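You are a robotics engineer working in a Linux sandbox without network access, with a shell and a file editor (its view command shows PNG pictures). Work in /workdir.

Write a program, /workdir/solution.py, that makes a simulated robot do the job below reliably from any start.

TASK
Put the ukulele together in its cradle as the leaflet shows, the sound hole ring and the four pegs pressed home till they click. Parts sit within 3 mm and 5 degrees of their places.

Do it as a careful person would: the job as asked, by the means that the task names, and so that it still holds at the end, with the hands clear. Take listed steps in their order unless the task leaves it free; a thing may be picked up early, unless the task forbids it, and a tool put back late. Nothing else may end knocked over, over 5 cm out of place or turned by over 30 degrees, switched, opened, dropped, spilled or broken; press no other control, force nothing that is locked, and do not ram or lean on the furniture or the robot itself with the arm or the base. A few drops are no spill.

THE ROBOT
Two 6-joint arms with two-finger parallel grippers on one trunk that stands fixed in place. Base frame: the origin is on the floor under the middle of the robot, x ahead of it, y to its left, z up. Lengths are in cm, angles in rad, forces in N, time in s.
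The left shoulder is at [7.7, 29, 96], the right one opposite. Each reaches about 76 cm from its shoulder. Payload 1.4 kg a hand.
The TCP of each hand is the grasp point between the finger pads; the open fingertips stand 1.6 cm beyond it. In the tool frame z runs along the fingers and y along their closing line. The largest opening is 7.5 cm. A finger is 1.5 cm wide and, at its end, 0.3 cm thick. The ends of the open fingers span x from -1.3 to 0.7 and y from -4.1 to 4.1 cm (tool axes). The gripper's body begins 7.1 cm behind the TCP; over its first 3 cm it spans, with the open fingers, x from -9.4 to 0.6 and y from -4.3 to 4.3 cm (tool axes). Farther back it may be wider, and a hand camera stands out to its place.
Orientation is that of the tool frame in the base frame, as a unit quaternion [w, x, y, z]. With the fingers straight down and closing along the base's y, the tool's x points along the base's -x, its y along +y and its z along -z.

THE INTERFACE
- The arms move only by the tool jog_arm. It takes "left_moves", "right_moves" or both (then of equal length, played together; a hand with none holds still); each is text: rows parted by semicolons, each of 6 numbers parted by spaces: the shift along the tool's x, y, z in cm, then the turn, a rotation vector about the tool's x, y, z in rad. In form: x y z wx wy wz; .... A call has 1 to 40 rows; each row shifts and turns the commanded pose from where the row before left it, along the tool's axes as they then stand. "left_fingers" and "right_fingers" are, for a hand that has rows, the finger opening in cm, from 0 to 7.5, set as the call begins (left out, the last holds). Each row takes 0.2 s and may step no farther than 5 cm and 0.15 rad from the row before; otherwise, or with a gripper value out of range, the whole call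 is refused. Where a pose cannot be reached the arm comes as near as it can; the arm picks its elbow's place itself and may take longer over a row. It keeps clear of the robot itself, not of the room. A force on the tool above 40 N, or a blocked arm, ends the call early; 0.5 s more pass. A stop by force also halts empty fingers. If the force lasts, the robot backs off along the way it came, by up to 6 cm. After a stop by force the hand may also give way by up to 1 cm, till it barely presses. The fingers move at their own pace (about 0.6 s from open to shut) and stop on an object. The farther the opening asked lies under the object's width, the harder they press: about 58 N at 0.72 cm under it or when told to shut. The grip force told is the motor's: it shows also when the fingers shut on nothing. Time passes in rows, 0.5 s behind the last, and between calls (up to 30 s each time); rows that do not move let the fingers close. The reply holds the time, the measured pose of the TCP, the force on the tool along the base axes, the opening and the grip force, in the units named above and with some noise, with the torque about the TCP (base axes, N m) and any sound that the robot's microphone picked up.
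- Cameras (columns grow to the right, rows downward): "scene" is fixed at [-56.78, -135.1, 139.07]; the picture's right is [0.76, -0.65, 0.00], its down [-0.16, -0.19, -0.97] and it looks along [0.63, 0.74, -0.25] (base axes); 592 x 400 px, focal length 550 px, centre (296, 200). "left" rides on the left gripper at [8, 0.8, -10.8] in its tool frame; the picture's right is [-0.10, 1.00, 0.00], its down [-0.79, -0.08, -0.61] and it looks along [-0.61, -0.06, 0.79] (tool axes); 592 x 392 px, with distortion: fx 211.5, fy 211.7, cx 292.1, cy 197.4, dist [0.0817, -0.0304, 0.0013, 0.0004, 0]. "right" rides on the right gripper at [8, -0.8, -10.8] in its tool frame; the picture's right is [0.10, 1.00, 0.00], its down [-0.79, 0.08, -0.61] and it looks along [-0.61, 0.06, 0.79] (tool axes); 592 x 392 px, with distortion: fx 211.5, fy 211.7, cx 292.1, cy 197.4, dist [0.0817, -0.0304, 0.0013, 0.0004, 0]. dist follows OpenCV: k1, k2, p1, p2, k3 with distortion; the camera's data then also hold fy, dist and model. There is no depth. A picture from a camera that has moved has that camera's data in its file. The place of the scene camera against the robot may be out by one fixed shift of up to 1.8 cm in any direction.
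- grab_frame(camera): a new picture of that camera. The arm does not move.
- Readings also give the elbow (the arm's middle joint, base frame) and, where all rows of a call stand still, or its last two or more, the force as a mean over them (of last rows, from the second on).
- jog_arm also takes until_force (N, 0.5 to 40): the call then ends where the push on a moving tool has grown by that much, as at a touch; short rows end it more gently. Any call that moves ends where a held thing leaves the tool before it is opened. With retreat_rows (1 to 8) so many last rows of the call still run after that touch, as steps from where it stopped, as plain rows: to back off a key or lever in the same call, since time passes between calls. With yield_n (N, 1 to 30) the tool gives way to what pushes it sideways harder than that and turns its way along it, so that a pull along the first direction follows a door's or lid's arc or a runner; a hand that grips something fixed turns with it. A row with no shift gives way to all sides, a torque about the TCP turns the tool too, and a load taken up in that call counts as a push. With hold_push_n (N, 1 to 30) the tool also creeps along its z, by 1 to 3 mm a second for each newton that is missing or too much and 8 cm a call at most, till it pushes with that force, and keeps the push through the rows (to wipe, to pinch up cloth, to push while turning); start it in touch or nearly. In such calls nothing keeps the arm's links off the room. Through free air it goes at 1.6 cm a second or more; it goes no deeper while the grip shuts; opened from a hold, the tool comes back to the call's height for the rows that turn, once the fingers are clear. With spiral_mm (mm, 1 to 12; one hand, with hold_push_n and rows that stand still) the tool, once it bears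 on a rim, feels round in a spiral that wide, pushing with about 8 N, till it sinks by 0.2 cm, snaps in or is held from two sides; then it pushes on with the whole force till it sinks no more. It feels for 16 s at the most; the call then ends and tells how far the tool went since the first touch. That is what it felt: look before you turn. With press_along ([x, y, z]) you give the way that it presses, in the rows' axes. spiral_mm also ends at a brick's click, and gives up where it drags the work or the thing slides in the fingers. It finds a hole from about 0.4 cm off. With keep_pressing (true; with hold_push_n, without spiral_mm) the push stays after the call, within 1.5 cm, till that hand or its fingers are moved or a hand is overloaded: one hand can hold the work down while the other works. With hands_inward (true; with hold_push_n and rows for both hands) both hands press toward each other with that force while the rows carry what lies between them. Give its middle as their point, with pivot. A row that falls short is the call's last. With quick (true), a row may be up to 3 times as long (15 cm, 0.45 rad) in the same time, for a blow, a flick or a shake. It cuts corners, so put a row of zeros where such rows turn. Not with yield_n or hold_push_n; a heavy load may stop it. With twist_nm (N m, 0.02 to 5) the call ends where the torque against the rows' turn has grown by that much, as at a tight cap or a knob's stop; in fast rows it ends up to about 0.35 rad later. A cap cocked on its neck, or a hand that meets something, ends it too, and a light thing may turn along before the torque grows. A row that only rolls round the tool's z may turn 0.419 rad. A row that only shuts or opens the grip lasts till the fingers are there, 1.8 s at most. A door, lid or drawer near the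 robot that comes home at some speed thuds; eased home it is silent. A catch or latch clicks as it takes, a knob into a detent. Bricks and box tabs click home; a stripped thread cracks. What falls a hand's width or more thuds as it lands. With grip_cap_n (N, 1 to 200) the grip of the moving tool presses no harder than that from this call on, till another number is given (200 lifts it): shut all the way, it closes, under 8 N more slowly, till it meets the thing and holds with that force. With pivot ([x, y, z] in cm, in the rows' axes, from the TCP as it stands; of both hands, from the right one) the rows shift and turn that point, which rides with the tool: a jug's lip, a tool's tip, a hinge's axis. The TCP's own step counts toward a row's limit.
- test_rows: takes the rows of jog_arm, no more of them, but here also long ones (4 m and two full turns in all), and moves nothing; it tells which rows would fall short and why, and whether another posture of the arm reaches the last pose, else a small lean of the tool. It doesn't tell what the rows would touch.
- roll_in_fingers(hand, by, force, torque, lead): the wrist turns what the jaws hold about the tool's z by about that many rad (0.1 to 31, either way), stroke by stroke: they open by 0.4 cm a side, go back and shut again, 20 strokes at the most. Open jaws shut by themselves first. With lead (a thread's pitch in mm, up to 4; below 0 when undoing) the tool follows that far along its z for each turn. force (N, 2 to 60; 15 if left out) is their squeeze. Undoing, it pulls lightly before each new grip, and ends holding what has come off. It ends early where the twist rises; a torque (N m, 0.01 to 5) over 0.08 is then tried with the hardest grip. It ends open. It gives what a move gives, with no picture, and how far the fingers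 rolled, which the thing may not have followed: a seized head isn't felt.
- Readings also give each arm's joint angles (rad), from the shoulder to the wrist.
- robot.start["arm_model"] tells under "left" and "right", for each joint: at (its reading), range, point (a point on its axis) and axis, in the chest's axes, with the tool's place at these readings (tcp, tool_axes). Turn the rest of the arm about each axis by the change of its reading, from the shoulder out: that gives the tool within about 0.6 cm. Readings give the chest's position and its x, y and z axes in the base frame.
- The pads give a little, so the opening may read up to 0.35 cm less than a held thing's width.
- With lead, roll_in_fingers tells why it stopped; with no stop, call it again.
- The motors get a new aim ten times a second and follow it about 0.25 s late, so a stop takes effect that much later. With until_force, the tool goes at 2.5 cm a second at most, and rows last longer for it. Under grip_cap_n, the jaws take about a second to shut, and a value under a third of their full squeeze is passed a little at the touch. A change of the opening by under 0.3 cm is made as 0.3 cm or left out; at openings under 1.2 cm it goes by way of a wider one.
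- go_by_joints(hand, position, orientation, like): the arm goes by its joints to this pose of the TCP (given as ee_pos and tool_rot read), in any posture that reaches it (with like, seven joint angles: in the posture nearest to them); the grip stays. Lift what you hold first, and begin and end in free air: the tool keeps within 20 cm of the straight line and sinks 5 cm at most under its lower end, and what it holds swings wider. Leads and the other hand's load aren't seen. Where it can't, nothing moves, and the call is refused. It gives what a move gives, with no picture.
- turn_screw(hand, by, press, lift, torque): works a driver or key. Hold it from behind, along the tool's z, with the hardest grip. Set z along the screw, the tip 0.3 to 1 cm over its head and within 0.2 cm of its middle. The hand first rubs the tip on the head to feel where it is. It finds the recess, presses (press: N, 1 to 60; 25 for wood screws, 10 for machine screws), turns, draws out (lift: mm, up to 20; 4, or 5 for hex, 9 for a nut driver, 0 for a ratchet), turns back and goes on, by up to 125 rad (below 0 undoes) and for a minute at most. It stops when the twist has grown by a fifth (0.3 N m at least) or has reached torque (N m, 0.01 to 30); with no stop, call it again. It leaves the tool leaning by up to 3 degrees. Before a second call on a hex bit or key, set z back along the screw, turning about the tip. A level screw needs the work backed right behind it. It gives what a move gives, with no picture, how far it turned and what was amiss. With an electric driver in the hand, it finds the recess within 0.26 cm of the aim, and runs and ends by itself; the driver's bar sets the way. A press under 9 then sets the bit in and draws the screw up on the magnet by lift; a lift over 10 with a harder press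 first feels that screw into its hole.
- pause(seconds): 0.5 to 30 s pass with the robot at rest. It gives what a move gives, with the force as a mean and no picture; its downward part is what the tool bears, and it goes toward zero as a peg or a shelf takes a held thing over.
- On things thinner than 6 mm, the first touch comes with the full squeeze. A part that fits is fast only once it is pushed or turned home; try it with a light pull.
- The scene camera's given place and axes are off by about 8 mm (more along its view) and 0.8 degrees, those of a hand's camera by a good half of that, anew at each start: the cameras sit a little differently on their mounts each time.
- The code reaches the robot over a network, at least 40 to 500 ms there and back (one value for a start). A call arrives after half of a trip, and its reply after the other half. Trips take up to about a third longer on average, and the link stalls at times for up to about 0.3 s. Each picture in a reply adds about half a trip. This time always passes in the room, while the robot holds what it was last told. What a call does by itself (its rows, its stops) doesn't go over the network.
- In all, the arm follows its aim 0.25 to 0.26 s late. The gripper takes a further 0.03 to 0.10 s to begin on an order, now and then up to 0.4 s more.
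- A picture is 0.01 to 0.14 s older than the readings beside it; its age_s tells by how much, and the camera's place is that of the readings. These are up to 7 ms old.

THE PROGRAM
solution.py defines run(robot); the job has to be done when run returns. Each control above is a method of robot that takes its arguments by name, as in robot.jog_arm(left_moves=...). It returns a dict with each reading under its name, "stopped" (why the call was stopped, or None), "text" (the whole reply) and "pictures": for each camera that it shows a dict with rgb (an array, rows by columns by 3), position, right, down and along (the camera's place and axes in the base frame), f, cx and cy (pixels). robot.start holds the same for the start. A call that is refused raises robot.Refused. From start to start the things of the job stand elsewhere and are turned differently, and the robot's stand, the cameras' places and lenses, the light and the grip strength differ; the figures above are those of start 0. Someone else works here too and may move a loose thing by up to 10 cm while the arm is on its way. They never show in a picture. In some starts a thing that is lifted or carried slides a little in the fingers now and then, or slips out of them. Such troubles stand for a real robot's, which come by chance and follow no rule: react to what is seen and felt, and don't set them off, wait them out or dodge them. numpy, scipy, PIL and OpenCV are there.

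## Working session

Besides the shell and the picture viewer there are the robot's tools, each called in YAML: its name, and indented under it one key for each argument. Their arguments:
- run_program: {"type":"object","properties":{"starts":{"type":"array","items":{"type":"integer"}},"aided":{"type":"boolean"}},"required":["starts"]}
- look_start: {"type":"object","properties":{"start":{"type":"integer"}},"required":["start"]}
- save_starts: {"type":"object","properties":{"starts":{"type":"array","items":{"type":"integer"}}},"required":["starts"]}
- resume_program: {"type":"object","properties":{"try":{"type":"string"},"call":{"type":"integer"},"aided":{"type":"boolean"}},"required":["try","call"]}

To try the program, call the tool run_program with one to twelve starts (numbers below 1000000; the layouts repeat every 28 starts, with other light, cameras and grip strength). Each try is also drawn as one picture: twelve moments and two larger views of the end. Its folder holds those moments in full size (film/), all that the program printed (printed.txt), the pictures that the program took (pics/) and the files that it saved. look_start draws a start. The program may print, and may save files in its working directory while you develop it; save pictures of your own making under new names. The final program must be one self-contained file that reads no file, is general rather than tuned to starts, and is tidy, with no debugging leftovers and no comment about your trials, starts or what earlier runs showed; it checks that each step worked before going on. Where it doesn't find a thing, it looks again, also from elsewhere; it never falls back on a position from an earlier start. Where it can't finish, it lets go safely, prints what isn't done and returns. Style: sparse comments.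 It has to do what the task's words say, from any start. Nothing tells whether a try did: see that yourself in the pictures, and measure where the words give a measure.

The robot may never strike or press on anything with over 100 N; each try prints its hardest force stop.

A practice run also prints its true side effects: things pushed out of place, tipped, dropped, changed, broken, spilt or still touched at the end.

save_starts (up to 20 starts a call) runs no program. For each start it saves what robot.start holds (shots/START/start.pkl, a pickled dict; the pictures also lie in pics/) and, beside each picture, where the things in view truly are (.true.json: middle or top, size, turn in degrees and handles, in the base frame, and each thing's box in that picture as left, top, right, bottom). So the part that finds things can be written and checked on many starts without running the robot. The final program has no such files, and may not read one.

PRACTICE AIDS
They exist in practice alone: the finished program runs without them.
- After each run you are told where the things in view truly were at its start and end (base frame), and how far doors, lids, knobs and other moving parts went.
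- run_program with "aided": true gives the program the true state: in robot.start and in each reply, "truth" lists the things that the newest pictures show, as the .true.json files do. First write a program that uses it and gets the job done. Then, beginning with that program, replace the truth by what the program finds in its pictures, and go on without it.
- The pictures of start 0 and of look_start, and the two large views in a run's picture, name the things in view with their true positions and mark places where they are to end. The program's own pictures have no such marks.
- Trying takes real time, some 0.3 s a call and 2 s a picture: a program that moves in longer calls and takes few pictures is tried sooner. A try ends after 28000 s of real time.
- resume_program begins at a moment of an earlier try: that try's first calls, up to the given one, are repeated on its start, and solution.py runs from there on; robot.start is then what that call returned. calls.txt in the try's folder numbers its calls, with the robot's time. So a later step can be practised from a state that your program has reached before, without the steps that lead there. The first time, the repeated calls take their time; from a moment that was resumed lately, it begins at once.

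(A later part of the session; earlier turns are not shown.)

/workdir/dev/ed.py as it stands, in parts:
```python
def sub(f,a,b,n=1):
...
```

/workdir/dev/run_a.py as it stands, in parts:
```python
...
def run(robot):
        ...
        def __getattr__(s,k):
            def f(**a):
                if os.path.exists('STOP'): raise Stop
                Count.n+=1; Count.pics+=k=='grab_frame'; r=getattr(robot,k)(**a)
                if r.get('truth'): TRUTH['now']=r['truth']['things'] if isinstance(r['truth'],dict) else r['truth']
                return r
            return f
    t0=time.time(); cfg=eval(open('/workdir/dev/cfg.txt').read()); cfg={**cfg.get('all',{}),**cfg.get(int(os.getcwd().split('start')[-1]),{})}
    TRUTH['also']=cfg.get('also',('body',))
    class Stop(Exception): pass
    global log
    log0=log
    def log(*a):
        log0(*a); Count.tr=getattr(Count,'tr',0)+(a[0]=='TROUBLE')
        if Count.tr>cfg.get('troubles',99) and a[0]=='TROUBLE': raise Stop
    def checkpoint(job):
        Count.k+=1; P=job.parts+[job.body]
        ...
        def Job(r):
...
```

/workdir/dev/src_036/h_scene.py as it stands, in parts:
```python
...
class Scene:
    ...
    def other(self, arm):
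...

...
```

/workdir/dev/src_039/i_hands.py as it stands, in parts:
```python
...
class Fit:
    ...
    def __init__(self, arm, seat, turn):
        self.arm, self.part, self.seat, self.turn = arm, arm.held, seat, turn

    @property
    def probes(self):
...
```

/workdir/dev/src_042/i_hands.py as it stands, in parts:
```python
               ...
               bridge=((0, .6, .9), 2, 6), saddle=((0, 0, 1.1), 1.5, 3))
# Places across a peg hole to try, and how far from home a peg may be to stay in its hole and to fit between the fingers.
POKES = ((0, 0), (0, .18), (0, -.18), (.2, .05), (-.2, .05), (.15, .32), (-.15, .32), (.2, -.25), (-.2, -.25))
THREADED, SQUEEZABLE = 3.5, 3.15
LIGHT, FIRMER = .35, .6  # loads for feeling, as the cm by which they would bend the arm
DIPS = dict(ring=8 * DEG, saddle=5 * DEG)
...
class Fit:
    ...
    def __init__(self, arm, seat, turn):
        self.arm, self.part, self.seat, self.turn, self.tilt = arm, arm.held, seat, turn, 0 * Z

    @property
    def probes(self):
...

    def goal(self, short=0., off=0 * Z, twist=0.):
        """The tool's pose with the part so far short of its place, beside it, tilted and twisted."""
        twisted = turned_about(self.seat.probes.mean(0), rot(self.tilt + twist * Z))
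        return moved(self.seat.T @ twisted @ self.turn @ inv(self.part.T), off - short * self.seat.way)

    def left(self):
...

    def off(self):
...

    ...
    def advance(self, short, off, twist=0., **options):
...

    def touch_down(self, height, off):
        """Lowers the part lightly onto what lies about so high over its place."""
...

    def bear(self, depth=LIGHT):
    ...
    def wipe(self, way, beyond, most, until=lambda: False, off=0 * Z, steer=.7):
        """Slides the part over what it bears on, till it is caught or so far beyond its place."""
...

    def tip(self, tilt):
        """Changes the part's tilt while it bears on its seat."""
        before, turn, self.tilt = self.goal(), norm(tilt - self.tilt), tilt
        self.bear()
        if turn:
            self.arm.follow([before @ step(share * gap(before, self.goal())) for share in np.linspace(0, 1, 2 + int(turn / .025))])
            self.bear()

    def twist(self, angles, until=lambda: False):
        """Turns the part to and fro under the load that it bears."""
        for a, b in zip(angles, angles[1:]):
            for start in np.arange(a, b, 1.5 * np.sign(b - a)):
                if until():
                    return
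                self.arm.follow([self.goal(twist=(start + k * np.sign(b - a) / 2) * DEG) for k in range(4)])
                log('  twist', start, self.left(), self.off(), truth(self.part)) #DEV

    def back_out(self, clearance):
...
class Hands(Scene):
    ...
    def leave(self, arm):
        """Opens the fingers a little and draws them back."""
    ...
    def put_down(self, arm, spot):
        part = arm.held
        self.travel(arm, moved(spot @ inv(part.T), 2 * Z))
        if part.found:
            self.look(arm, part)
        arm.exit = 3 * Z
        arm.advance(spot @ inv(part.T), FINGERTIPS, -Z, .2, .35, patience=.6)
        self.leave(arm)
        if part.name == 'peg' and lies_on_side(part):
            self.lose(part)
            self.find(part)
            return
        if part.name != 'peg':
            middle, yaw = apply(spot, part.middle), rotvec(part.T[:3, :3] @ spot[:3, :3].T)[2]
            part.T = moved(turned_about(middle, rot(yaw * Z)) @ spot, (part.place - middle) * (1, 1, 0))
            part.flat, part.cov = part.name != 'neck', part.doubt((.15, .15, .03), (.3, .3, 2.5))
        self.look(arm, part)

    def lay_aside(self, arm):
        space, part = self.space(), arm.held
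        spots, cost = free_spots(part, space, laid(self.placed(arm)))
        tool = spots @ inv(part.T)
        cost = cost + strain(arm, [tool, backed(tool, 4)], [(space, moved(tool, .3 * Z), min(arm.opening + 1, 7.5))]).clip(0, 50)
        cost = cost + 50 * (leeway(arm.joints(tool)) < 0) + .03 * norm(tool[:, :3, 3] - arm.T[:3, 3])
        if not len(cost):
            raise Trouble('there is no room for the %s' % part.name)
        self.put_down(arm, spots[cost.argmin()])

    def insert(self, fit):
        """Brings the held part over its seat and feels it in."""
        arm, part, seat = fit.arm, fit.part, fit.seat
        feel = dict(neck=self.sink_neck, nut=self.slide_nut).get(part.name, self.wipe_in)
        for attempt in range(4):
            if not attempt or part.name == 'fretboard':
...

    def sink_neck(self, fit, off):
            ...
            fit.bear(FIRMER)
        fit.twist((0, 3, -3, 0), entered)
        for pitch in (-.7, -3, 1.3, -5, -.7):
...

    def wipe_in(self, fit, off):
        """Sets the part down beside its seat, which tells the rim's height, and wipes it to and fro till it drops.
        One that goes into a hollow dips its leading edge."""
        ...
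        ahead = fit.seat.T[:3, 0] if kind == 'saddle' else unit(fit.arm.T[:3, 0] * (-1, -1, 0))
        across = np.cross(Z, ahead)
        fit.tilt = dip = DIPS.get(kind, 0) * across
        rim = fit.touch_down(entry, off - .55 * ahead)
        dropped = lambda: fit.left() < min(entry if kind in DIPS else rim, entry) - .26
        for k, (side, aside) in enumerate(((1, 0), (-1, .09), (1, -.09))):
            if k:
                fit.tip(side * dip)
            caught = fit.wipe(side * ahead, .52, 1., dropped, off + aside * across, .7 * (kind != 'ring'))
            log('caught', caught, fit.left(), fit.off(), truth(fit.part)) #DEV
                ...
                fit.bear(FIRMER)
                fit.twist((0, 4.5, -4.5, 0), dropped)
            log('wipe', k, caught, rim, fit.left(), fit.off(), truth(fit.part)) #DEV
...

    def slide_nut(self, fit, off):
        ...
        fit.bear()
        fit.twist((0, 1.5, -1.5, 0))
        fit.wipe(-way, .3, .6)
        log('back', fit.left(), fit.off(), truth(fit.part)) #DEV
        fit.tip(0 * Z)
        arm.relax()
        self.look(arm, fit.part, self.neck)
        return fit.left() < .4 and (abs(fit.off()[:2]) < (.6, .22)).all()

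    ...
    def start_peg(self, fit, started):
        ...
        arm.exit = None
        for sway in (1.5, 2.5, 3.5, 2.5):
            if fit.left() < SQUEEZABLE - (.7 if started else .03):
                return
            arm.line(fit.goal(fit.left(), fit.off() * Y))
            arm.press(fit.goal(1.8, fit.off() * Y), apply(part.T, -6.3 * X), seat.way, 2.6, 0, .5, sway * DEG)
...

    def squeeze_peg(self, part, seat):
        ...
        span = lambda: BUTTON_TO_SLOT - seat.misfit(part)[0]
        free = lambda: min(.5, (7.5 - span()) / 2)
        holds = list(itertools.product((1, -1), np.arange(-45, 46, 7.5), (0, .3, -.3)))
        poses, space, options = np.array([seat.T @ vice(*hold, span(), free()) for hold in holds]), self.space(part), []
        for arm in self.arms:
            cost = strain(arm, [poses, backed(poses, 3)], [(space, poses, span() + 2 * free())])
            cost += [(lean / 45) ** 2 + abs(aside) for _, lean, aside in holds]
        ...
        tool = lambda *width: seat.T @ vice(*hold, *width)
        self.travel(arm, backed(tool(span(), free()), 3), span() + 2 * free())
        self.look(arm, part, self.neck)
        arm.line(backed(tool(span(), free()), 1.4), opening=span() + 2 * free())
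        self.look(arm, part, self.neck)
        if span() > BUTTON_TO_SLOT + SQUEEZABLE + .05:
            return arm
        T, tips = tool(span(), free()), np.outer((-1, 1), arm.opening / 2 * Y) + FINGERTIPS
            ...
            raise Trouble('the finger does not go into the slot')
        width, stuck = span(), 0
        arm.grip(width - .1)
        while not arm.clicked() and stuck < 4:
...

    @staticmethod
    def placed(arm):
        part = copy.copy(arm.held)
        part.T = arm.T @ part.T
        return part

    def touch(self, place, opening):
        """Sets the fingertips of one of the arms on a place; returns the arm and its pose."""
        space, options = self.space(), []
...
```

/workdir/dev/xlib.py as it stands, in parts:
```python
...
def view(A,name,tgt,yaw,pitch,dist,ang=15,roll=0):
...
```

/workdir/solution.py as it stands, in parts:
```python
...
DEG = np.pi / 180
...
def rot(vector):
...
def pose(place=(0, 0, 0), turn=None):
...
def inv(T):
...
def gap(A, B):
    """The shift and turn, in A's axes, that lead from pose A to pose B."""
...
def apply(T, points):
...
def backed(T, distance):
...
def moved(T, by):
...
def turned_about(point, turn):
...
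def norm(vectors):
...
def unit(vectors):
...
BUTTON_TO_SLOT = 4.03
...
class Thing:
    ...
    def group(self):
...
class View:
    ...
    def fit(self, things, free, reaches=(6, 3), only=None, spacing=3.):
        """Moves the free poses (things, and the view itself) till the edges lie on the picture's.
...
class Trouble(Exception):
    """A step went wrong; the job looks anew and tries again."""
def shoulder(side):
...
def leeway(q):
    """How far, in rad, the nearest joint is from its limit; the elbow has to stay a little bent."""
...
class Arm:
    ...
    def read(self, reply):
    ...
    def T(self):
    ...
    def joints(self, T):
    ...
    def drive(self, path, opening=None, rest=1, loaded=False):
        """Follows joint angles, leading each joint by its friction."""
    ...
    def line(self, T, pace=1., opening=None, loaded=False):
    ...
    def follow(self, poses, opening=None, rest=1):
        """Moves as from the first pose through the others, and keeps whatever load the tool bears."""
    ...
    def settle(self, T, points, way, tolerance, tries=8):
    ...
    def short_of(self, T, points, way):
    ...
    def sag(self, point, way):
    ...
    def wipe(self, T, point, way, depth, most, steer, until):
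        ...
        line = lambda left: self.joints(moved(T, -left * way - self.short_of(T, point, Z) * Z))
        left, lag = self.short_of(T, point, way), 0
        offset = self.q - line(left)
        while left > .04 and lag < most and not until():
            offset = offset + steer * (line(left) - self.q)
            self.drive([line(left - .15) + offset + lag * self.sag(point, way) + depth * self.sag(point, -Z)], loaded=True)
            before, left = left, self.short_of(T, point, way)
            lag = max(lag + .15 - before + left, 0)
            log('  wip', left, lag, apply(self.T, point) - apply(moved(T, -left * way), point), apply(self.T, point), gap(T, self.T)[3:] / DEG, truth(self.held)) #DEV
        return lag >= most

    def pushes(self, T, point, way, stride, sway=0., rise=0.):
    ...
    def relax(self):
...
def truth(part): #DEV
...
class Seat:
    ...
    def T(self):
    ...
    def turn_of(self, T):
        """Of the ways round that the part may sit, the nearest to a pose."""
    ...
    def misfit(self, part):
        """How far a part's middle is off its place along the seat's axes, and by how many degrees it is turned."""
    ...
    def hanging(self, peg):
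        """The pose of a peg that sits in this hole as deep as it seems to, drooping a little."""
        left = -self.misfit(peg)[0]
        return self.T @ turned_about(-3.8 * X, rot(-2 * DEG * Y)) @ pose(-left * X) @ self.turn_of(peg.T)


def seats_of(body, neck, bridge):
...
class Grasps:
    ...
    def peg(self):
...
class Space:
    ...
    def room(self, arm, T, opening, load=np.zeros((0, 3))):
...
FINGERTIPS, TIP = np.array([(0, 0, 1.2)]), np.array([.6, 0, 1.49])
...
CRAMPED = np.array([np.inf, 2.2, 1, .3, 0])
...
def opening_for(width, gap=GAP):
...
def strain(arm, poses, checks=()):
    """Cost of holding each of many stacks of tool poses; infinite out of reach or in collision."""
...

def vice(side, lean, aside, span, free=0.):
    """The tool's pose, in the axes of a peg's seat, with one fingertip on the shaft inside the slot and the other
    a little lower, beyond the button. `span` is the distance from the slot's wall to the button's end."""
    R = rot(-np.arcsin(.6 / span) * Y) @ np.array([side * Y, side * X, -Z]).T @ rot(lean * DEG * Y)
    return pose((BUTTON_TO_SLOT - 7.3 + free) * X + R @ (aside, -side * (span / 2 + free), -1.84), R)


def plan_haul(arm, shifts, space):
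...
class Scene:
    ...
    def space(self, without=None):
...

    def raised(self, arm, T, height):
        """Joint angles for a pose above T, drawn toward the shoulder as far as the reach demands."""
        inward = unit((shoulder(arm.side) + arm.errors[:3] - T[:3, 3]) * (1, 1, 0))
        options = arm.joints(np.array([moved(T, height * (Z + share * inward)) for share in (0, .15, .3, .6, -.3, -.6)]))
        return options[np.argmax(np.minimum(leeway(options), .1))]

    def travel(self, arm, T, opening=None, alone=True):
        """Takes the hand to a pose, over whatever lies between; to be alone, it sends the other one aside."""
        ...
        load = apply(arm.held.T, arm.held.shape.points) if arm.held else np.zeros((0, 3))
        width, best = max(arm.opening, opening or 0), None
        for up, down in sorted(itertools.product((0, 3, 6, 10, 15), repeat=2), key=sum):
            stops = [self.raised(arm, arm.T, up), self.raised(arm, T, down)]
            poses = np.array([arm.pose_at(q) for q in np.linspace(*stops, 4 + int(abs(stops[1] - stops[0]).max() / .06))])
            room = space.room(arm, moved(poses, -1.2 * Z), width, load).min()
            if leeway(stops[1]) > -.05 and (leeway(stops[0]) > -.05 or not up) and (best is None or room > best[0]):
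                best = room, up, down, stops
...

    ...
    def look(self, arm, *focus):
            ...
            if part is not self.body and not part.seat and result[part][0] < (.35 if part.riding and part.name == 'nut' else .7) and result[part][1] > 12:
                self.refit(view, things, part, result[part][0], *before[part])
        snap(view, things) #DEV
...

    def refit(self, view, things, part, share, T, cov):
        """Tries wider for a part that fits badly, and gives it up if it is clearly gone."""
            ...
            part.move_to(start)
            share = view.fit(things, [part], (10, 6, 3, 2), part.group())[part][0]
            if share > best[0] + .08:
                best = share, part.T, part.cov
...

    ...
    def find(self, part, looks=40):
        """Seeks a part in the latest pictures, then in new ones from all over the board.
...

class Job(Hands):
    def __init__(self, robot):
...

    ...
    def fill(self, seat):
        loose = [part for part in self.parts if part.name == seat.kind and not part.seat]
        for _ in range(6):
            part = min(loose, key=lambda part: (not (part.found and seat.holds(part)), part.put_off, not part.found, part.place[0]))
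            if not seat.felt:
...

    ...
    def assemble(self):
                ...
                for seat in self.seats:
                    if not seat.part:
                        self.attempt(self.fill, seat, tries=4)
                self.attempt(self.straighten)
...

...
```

```bash
cd /workdir/dev; export PYTHONPATH=.:$PYTHONPATH; cat ed.py; cat > /tmp/e1.py <<'E'
from ed import sub, between
# arm
sub('d_arm', """        left, lag = self.short_of(T, point, way), 0
        offset = self.q - line(left)
        while left > .04 and lag < most and not until():
            offset = offset + steer * (line(left) - self.q)
            self.drive([line(left - .15) + offset + lag * self.sag(point, way) + depth * self.sag(point, -Z)], loaded=True)
""", """        left, lag, lowest = self.short_of(T, point, way), 0, np.inf
        offset = self.q - line(left)
        while left > .04 and lag < most and not until():
            offset, height = offset + steer * (line(left) - self.q), apply(self.T, point)[2]
            lowest = min(lowest, height)
            load = lag * self.sag(point, way) + (depth + min(height - lowest, .2)) * self.sag(point, -Z)
            self.drive([line(left - .15) + offset + load], loaded=True)
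""")
sub('d_arm', "        return lag >= most\n", "        return lag > .45\n")
# parts
sub('f_parts', """        left = -self.misfit(peg)[0]
        return self.T @ turned_about(-3.8 * X, rot(-2 * DEG * Y)) @ pose(-left * X) @ self.turn_of(peg.T)
""", """        left = -self.misfit(peg)[0]
        droop = np.interp(left, (2.2, 2.85, 3.3), (1, 5, 9)) * DEG
        return self.T @ turned_about(-3.8 * X, rot(-droop * Y)) @ pose(-left * X) @ self.turn_of(peg.T)
""")
# space
sub('g_space', """def vice(side, lean, aside, span, free=0.):
    \"\"\"The tool's pose, in the axes of a peg's seat, with one fingertip on the shaft inside the slot and the other
    a little lower, beyond the button. `span` is the distance from the slot's wall to the button's end.\"\"\"
    R = rot(-np.arcsin(.6 / span) * Y) @ np.array([side * Y, side * X, -Z]).T @ rot(lean * DEG * Y)
    return pose((BUTTON_TO_SLOT - 7.3 + free) * X + R @ (aside, -side * (span / 2 + free), -1.84), R)
""", """def vice(side, lean, aside, span, free=0.):
    \"\"\"The tool's pose, in the axes of a peg's seat, with one fingertip over the shaft inside the slot and the other
    lower, beyond the drooping button. `span` is the distance from the slot's wall to the button's end.\"\"\"
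    drop = np.interp(span - BUTTON_TO_SLOT, (0, 2.2, 2.85, 3.3), (.6, .7, .9, 1.1))
    R = rot(-np.arcsin(drop / span) * Y) @ np.array([side * Y, side * X, -Z]).T @ rot(lean * DEG * Y)
    return pose((BUTTON_TO_SLOT - 7.3 + free) * X + R @ (aside, -side * opening_for(span, free) / 2, -1.84), R)
""")
# scene
sub('h_scene', """    def raised(self, arm, T, height):
        \"\"\"Joint angles for a pose above T, drawn toward the shoulder as far as the reach demands.\"\"\"
        inward = unit((shoulder(arm.side) + arm.errors[:3] - T[:3, 3]) * (1, 1, 0))
        options = arm.joints(np.array([moved(T, height * (Z + share * inward)) for share in (0, .15, .3, .6, -.3, -.6)]))
        return options[np.argmax(np.minimum(leeway(options), .1))]
""", """    @staticmethod
    def raised(arm, T, height, room):
        \"\"\"Joint angles for a pose above T, drawn toward the shoulder or away from it as the reach and the room demand.\"\"\"
        inward = unit((shoulder(arm.side) + arm.errors[:3] - T[:3, 3]) * (1, 1, 0))
        poses = np.array([moved(T, height * (Z + share * inward)) for share in (0, .15, .3, .6, -.3, -.6)])
        options = arm.joints(poses)
        return options[np.argmax(np.minimum(leeway(options), .1) + .14 * (room(poses) > 0))]
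""")
sub('h_scene', """        width, best = max(arm.opening, opening or 0), None
""", """        room_at, best = lambda poses: space.room(arm, moved(poses, -1.2 * Z), max(arm.opening, opening or 0), load), None
""")
sub('h_scene', """            stops = [self.raised(arm, arm.T, up), self.raised(arm, T, down)]
""", """            stops = [self.raised(arm, arm.T, up, room_at), self.raised(arm, T, down, room_at)]
""")
sub('h_scene', "            room = space.room(arm, moved(poses, -1.2 * Z), width, load).min()\n", "            room = room_at(poses).min()\n")
sub('h_scene', "self.refit(view, things, part, result[part][0], *before[part])", "self.refit(view, things, part, *result[part], *before[part])")
sub('h_scene', "def refit(self, view, things, part, share, T, cov):", "def refit(self, view, things, part, share, count, T, cov):")
sub('h_scene', """            share = view.fit(things, [part], (10, 6, 3, 2), part.group())[part][0]
""", """            share, seen = view.fit(things, [part], (10, 6, 3, 2), part.group())[part]
            if part.riding:
                share = share * min(seen / count, 1) - norm(gap(T, part.T)[3:]) / (80 * DEG)
""")
# hands
sub('i_hands', """# Places across a peg hole to try, and how far from home a peg may be to stay in its hole and to fit between the fingers.
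""", """# Places across a peg hole to try.
""")
sub('i_hands', "THREADED, SQUEEZABLE = 3.5, 3.15\n", """# How far from home a peg is: in its hole, fit to go between the fingers, and where it starts to bind.
THREADED, SQUEEZABLE, BINDING = 3.5, 3.38, 3.12
""")
sub('i_hands', """        self.arm, self.part, self.seat, self.turn, self.tilt = arm, arm.held, seat, turn, 0 * Z
""", """        self.arm, self.part, self.seat, self.turn = arm, arm.held, seat, turn
        self.tilt, self.pivot = 0 * Z, seat.probes.mean(0)
""")
sub('i_hands', "twisted = turned_about(self.seat.probes.mean(0), rot(self.tilt + twist * Z))", "twisted = turned_about(self.pivot, rot(self.tilt + twist * Z))")
sub('i_hands', """    def tip(self, tilt):
""", """    def within_reach(self, tilt):
        \"\"\"As much of a tilt as the arm can give the part.\"\"\"
        tilted = copy.copy(self)
        for tilted.tilt in (tilt, .7 * tilt, .4 * tilt, 0 * tilt):
            if leeway(self.arm.joints(np.array([tilted.goal(), tilted.goal(self.seat.entry + .7)]))).min() > -.02:
                break
        return tilted.tilt

    def tip(self, tilt):
""")
sub('i_hands', """    def twist(self, angles, until=lambda: False):
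        \"\"\"Turns the part to and fro under the load that it bears.\"\"\"
        for a, b in zip(angles, angles[1:]):
            for start in np.arange(a, b, 1.5 * np.sign(b - a)):
                if until():
                    return
                self.arm.follow([self.goal(twist=(start + k * np.sign(b - a) / 2) * DEG) for k in range(4)])
                log('  twist', start, self.left(), self.off(), truth(self.part)) #DEV
""", """    def twist(self, stride, count, until=lambda: False):
        \"\"\"Turns the part to and fro, by so many strides of so many degrees, under the load that it bears.\"\"\"
        stops = stride * DEG * np.r_[0:count, count:-count:-1, -count:1]
        for a, b in zip(stops, stops[1:]):
            if until():
                return
            self.arm.follow([self.goal(twist=angle) for angle in np.linspace(a, b, 4)])
            log('  twist', b / DEG, self.left(), self.off(), truth(self.part)) #DEV
""")
sub('i_hands', "fit.twist((0, 3, -3, 0), entered)", "fit.twist(1.5, 2, entered)")
sub('i_hands', """        arm.advance(spot @ inv(part.T), FINGERTIPS, -Z, .2, .35, patience=.6)
        self.leave(arm)
""", """        arm.advance(spot @ inv(part.T), FINGERTIPS, -Z, .2, .35, patience=.6)
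        if arm.short_of(spot @ inv(part.T), FINGERTIPS, -Z) > 1.2:
            raise Trouble('the %s cannot be put down there' % part.name)
        self.leave(arm)
""")
sub('i_hands', """        cost = cost + strain(arm, [tool, backed(tool, 4)], [(space, moved(tool, .3 * Z), min(arm.opening + 1, 7.5))]).clip(0, 50)
        cost = cost + 50 * (leeway(arm.joints(tool)) < 0) + .03 * norm(tool[:, :3, 3] - arm.T[:3, 3])
        if not len(cost):
            raise Trouble('there is no room for the %s' % part.name)
""", """        if not len(cost):
            raise Trouble('there is no room for the %s' % part.name)
        cost = cost + strain(arm, [tool, backed(tool, 4)]).clip(0, 10) + 50 * (leeway(arm.joints(tool)) < 0)
        cost += CRAMPED[space.room(arm, moved(tool, .3 * Z), min(arm.opening + 1, 7.5))].clip(0, 30)
        cost += .03 * norm(tool[:, :3, 3] - arm.T[:3, 3]) + self.random.uniform(0, 1, len(cost))
""")
sub('i_hands', "feel = dict(neck=self.sink_neck, nut=self.slide_nut)", "feel = dict(neck=self.sink_neck, fretboard=self.pin_fretboard, nut=self.slide_nut)")
sub('i_hands', """    def wipe_in(self, fit, off):
""", """    def pin_fretboard(self, fit, off):
        \"\"\"Dips the narrow end and wipes it along the neck till its hole takes the pin; then swings the wide end onto the other.\"\"\"
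        across, along = fit.seat.T[:3, :2].T
        fit.pivot, fit.tilt = fit.seat.probes[1], 1.5 * DEG * X
        rim = fit.touch_down(fit.seat.entry, off - .5 * along)
        sunk = lambda depth: fit.left() < rim - depth
        for side, aside in (1, 0), (-1, .1), (1, -.1):
            caught = fit.wipe(side * along, .5, .7, lambda: sunk(.2), off + aside * across)
            log('caught', caught, rim, fit.left(), fit.off(), truth(fit.part)) #DEV
            if caught or sunk(.2):
                break
        fit.bear(FIRMER)
        fit.twist(.6, 3, lambda: sunk(.42))
        fit.tip(0 * Z)
        log('wipe', rim, fit.left(), fit.off(), truth(fit.part)) #DEV
        return fit.left() < min(rim, fit.seat.entry) - .28

    def wipe_in(self, fit, off):
""")
sub('i_hands', """        across = np.cross(Z, ahead)
        fit.tilt = dip = DIPS.get(kind, 0) * across
        rim = fit.touch_down(entry, off - .55 * ahead)
""", """        dip = lambda way: fit.within_reach(DIPS.get(kind, 0) * np.cross(Z, way))
        ahead = max(ahead, -ahead, key=lambda way: norm(dip(way)).round(3))
        fit.tilt, across = dip(ahead), np.cross(Z, ahead)
        rim = fit.touch_down(entry, off - .55 * ahead)
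""")
sub('i_hands', "                fit.tip(side * dip)\n", "                fit.tip(dip(side * ahead))\n")
sub('i_hands', "fit.twist((0, 4.5, -4.5, 0), dropped)", "fit.twist(1.5, 3, dropped)")
sub('i_hands', """        fit.twist((0, 1.5, -1.5, 0))
        fit.wipe(-way, .3, .6)
        log('back', fit.left(), fit.off(), truth(fit.part)) #DEV
        fit.tip(0 * Z)
        arm.relax()
""", """        fit.twist(1.5, 1)
        fit.wipe(-way, .2, .5, lambda: fit.left() < .15)
        log('back', fit.left(), fit.off(), truth(fit.part)) #DEV
        arm.relax()
        fit.tilt = 0 * Z
        arm.settle(fit.goal(np.clip(fit.left(), 0, .1), fit.off() * Y / 2), fit.probes, -Z, .15, 4)
""")
sub('i_hands', """        \"\"\"Wipes the nut over the head to the fretboard's end and back. It leans, so that its rear edge catches in the groove.\"\"\"""",
 """        \"\"\"Wipes the nut over the head to the fretboard's end, and back if need be. It leans, so that its rear edge catches in the groove.\"\"\"""")
sub('i_hands', """        for sway in (1.5, 2.5, 3.5, 2.5):
            if fit.left() < SQUEEZABLE - (.7 if started else .03):
                return
""", """        for sway in (1.5, 2.5, 3.5):
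            if fit.left() < BINDING:
                return
""")
sub('i_hands', """        free = lambda: min(.5, (7.5 - span()) / 2)
""", """        free = lambda: np.clip((7.5 - span()) / 2, .16, .5)
""")
sub('i_hands', "[(space, poses, span() + 2 * free())])", "[(space, poses, opening_for(span(), free()))])")
sub('i_hands', "self.travel(arm, backed(tool(span(), free()), 3), span() + 2 * free())", "self.travel(arm, backed(tool(span(), free()), 3), opening_for(span(), free()))")
sub('i_hands', "arm.line(backed(tool(span(), free()), 1.4), opening=span() + 2 * free())", "arm.line(backed(tool(span(), free()), 1.4), opening=opening_for(span(), free()))")
sub('i_hands', "        if span() > BUTTON_TO_SLOT + SQUEEZABLE + .05:\n", "        log('SQUEEZE at', seat.misfit(part), truth(part)) #DEV\n        if span() > BUTTON_TO_SLOT + SQUEEZABLE + .05:\n")
sub('i_hands', "        width, stuck = span(), 0\n", "        log('  squeeze0', gap(T, arm.T) * (1, 1, 1, 57, 57, 57), truth(part)) #DEV\n        width, stuck = span(), 0\n")
# job
sub('j_job', """        self.leave(arm)
        return self.centre_nut""", """        self.leave(arm)
        if part.name == 'peg':
            part.T, part.tried = seat.hanging(part), []
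        return self.centre_nut""")
sub('j_job', """        for _ in range(6):
            part = min(loose""", """        for part in loose:
            if not part.found and part.last_seen is not None and norm(part.last_seen - seat.T[:3, 3]) < 12:
                self.find(part, 5)
        for _ in range(6):
            part = min(loose""")
sub('j_job', "                    if not seat.part:\n", "                    if seat.kind in SKIP: continue #DEV\n                    if not seat.part:\n")
sub('j_job', "class Job(Hands):", "SKIP = [] #DEV\nclass Job(Hands):")
E
python /tmp/e1.py && sed -i "s/    TRUTH\['also'\]=cfg.get('also',('body',))/    TRUTH['also']=cfg.get('also',('body',)); SKIP[:]=cfg.get('skip',())/" run_a.py && python build.py run_a.py && python -c "import ast;ast.parse(open('/workdir/solution.py').read())"; grep -n "twist" src/i_hands.py | head -20
```

```text
def sub(f,a,b,n=1):
    s=open('/workdir/dev/src/'+f.removesuffix('.py')+'.py').read(); assert s.count(a)>=1,(f,a); open('/workdir/dev/src/'+f.removesuffix('.py')+'.py','w').write(s.replace(a,b) if n==0 else s.replace(a,b,n))
def between(f,a,b,new):
    s=open('/workdir/dev/src/'+f.removesuffix('.py')+'.py').read(); i=s.index(a); j=s.index(b,i) if b else len(s); open('/workdir/dev/src/'+f.removesuffix('.py')+'.py','w').write(s[:i]+new+s[j:])
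26:    def goal(self, short=0., off=0 * Z, twist=0.):
27:        """The tool's pose with the part so far short of its place, beside it, tilted and twisted."""
28:        twisted = turned_about(self.pivot, rot(self.tilt + twist * Z))
29:        return moved(self.seat.T @ twisted @ self.turn @ inv(self.part.T), off - short * self.seat.way)
40:    def advance(self, short, off, twist=0., **options):
41:        return self.arm.advance(self.goal(short, off, twist), self.probes, self.seat.way, **options)
74:    def twist(self, stride, count, until=lambda: False):
80:            self.arm.follow([self.goal(twist=angle) for angle in np.linspace(a, b, 4)])
81:            log('  twist', b / DEG, self.left(), self.off(), truth(self.part)) #DEV
211:        fit.twist(1.5, 2, entered)
234:        fit.twist(.6, 3, lambda: sunk(.42))
257:                fit.twist(1.5, 3, dropped)
272:        fit.twist(1.5, 1)
```

```bash
cd /workdir/dev; echo "{'all':dict(also=('neck',),troubles=4,skip=('fretboard','nut','ring','bridge','saddle'),stop=5)}" > cfg.txt
```

```text
(no output)
```

run_program:
  starts: [21,12]
  aided: true

```text
start 21: the program ran to its end; ended at 1948 s after 1361 calls; force stops 0; side effects: none; picture: runs/043_start21/film.png
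truly, at the start (base frame, cm): ukulele neck middle [41.5, -14.2, 77.2], turned -90.0 degrees; ukulele fretboard middle [40.0, 30.0, 76.0], turned -90.0 degrees; ebony string nut middle [54.5, 38.5, 76.2], turned -90.0 degrees; ukulele bridge middle [48.7, -0.6, 75.4], turned 37.0 degrees; bridge saddle middle [60.5, 36.3, 75.4], turned -70.0 degrees; sound hole ring middle [55.4, 44.5, 75.3], turned -60.0 degrees; friction peg middle [51.3, -30.0, 76.5], turned 0.0 degrees; friction peg middle [55.5, -30.0, 76.5], turned 0.0 degrees; friction peg middle [59.7, -30.0, 76.5], turned 0.0 degrees; friction peg middle [63.9, -30.0, 76.5], turned 0.0 degrees; yellow patch plug middle [60.5, -44.4, 74.7], turned -90.0 degrees; green patch plug middle [60.5, -48.6, 74.7], turned -90.0 degrees; yellow patch plug middle [60.5, -40.2, 74.7], turned -90.0 degrees; green patch plug middle [60.5, -52.8, 74.7], turned -90.0 degrees; blue patch plug middle [60.5, 48.2, 74.7], turned -90.0 degrees; blue patch plug middle [60.5, 52.4, 74.7], turned -90.0 degrees
truly, at the end (base frame, cm): ukulele neck middle [49.0, -9.7, 78.7], turned -95.0 degrees; ukulele fretboard middle [34.2, 30.0, 76.0], turned -95.0 degrees; ebony string nut middle [49.4, 37.3, 76.2], turned -95.0 degrees; ukulele bridge middle [40.6, -1.2, 75.4], turned 31.0 degrees; sound hole ring middle [51.7, 44.7, 74.6], turned -80.0 degrees; friction peg middle [46.7, -16.3, 79.5], turned -95.0 degrees; friction peg middle [46.3, -20.5, 79.5], turned -95.0 degrees; friction peg middle [53.1, -18.7, 75.6], turned 1.0 degrees; friction peg middle [49.8, -18.7, 79.6], turned 85.0 degrees; ukulele body middle [51.4, 16.4, 78.0], turned -95.0 degrees; ukulele work board middle [43.8, 3.2, 76.9], turned -95.0 degrees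; blue patch plug middle [60.5, 48.2, 74.7], turned -90.0 degrees

start 12: the program ran to its end; ended at 710 s after 578 calls; force stops 0; side effects: uk peg0 is still touched; picture: runs/043_start12/film.png
truly, at the start (base frame, cm): ukulele neck middle [41.5, -29.2, 77.2], turned -90.0 degrees; ukulele fretboard middle [40.0, 15.0, 76.0], turned -90.0 degrees; ebony string nut middle [54.5, 23.5, 76.2], turned -90.0 degrees; ukulele bridge middle [52.6, -17.1, 75.4], turned -99.0 degrees; bridge saddle middle [63.0, 26.3, 75.4], turned -54.0 degrees; sound hole ring middle [47.0, 23.5, 75.4], turned -90.0 degrees; friction peg middle [51.3, -45.0, 76.5], turned 0.0 degrees; friction peg middle [55.5, -45.0, 76.5], turned 0.0 degrees; friction peg middle [59.7, -45.0, 76.5], turned 0.0 degrees; friction peg middle [63.9, -45.0, 76.5], turned 0.0 degrees; ukulele work board middle [51.5, -11.0, 76.9], turned -90.0 degrees; red patch plug middle [60.5, 41.6, 74.7], turned -90.0 degrees; blue patch plug middle [60.5, 37.4, 74.7], turned -90.0 degrees; red patch plug middle [60.5, 45.8, 74.7], turned -90.0 degrees; blue patch plug middle [60.5, 33.2, 74.7], turned -90.0 degrees; ukulele body middle [58.0, 3.0, 78.0], turned -90.0 degrees
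truly, at the end (base frame, cm): ukulele neck middle [48.5, -25.1, 78.7], turned -95.0 degrees; ukulele fretboard middle [34.8, 15.3, 76.0], turned -97.0 degrees; ukulele bridge middle [38.0, -1.0, 75.4], turned -97.0 degrees; sound hole ring middle [42.8, 22.9, 75.4], turned -97.0 degrees; friction peg middle [43.3, -31.5, 79.5], turned -95.0 degrees; friction peg middle [43.0, -46.1, 76.5], turned -6.0 degrees; friction peg middle [47.1, -46.6, 76.5], turned -6.0 degrees; friction peg middle [51.3, -47.1, 76.5], turned -6.0 degrees; ukulele work board middle [43.0, -11.9, 76.9], turned -97.0 degrees; yellow patch plug middle [60.5, -55.2, 74.7], turned -90.0 degrees; ukulele body middle [51.1, 1.0, 78.0], turned -97.0 degrees; yellow patch plug middle [60.5, -59.4, 74.7], turned -90.0 degrees; patch chart middle [54.9, -17.3, 55.8], turned -90.0 degrees; green patch plug middle [60.5, -63.6, 74.7], turned -90.0 degrees; yellow pedal lead middle [71.4, -57.3, 74.3]; green patch plug middle [60.5, -67.8, 74.7], turned -90.0 degrees
```

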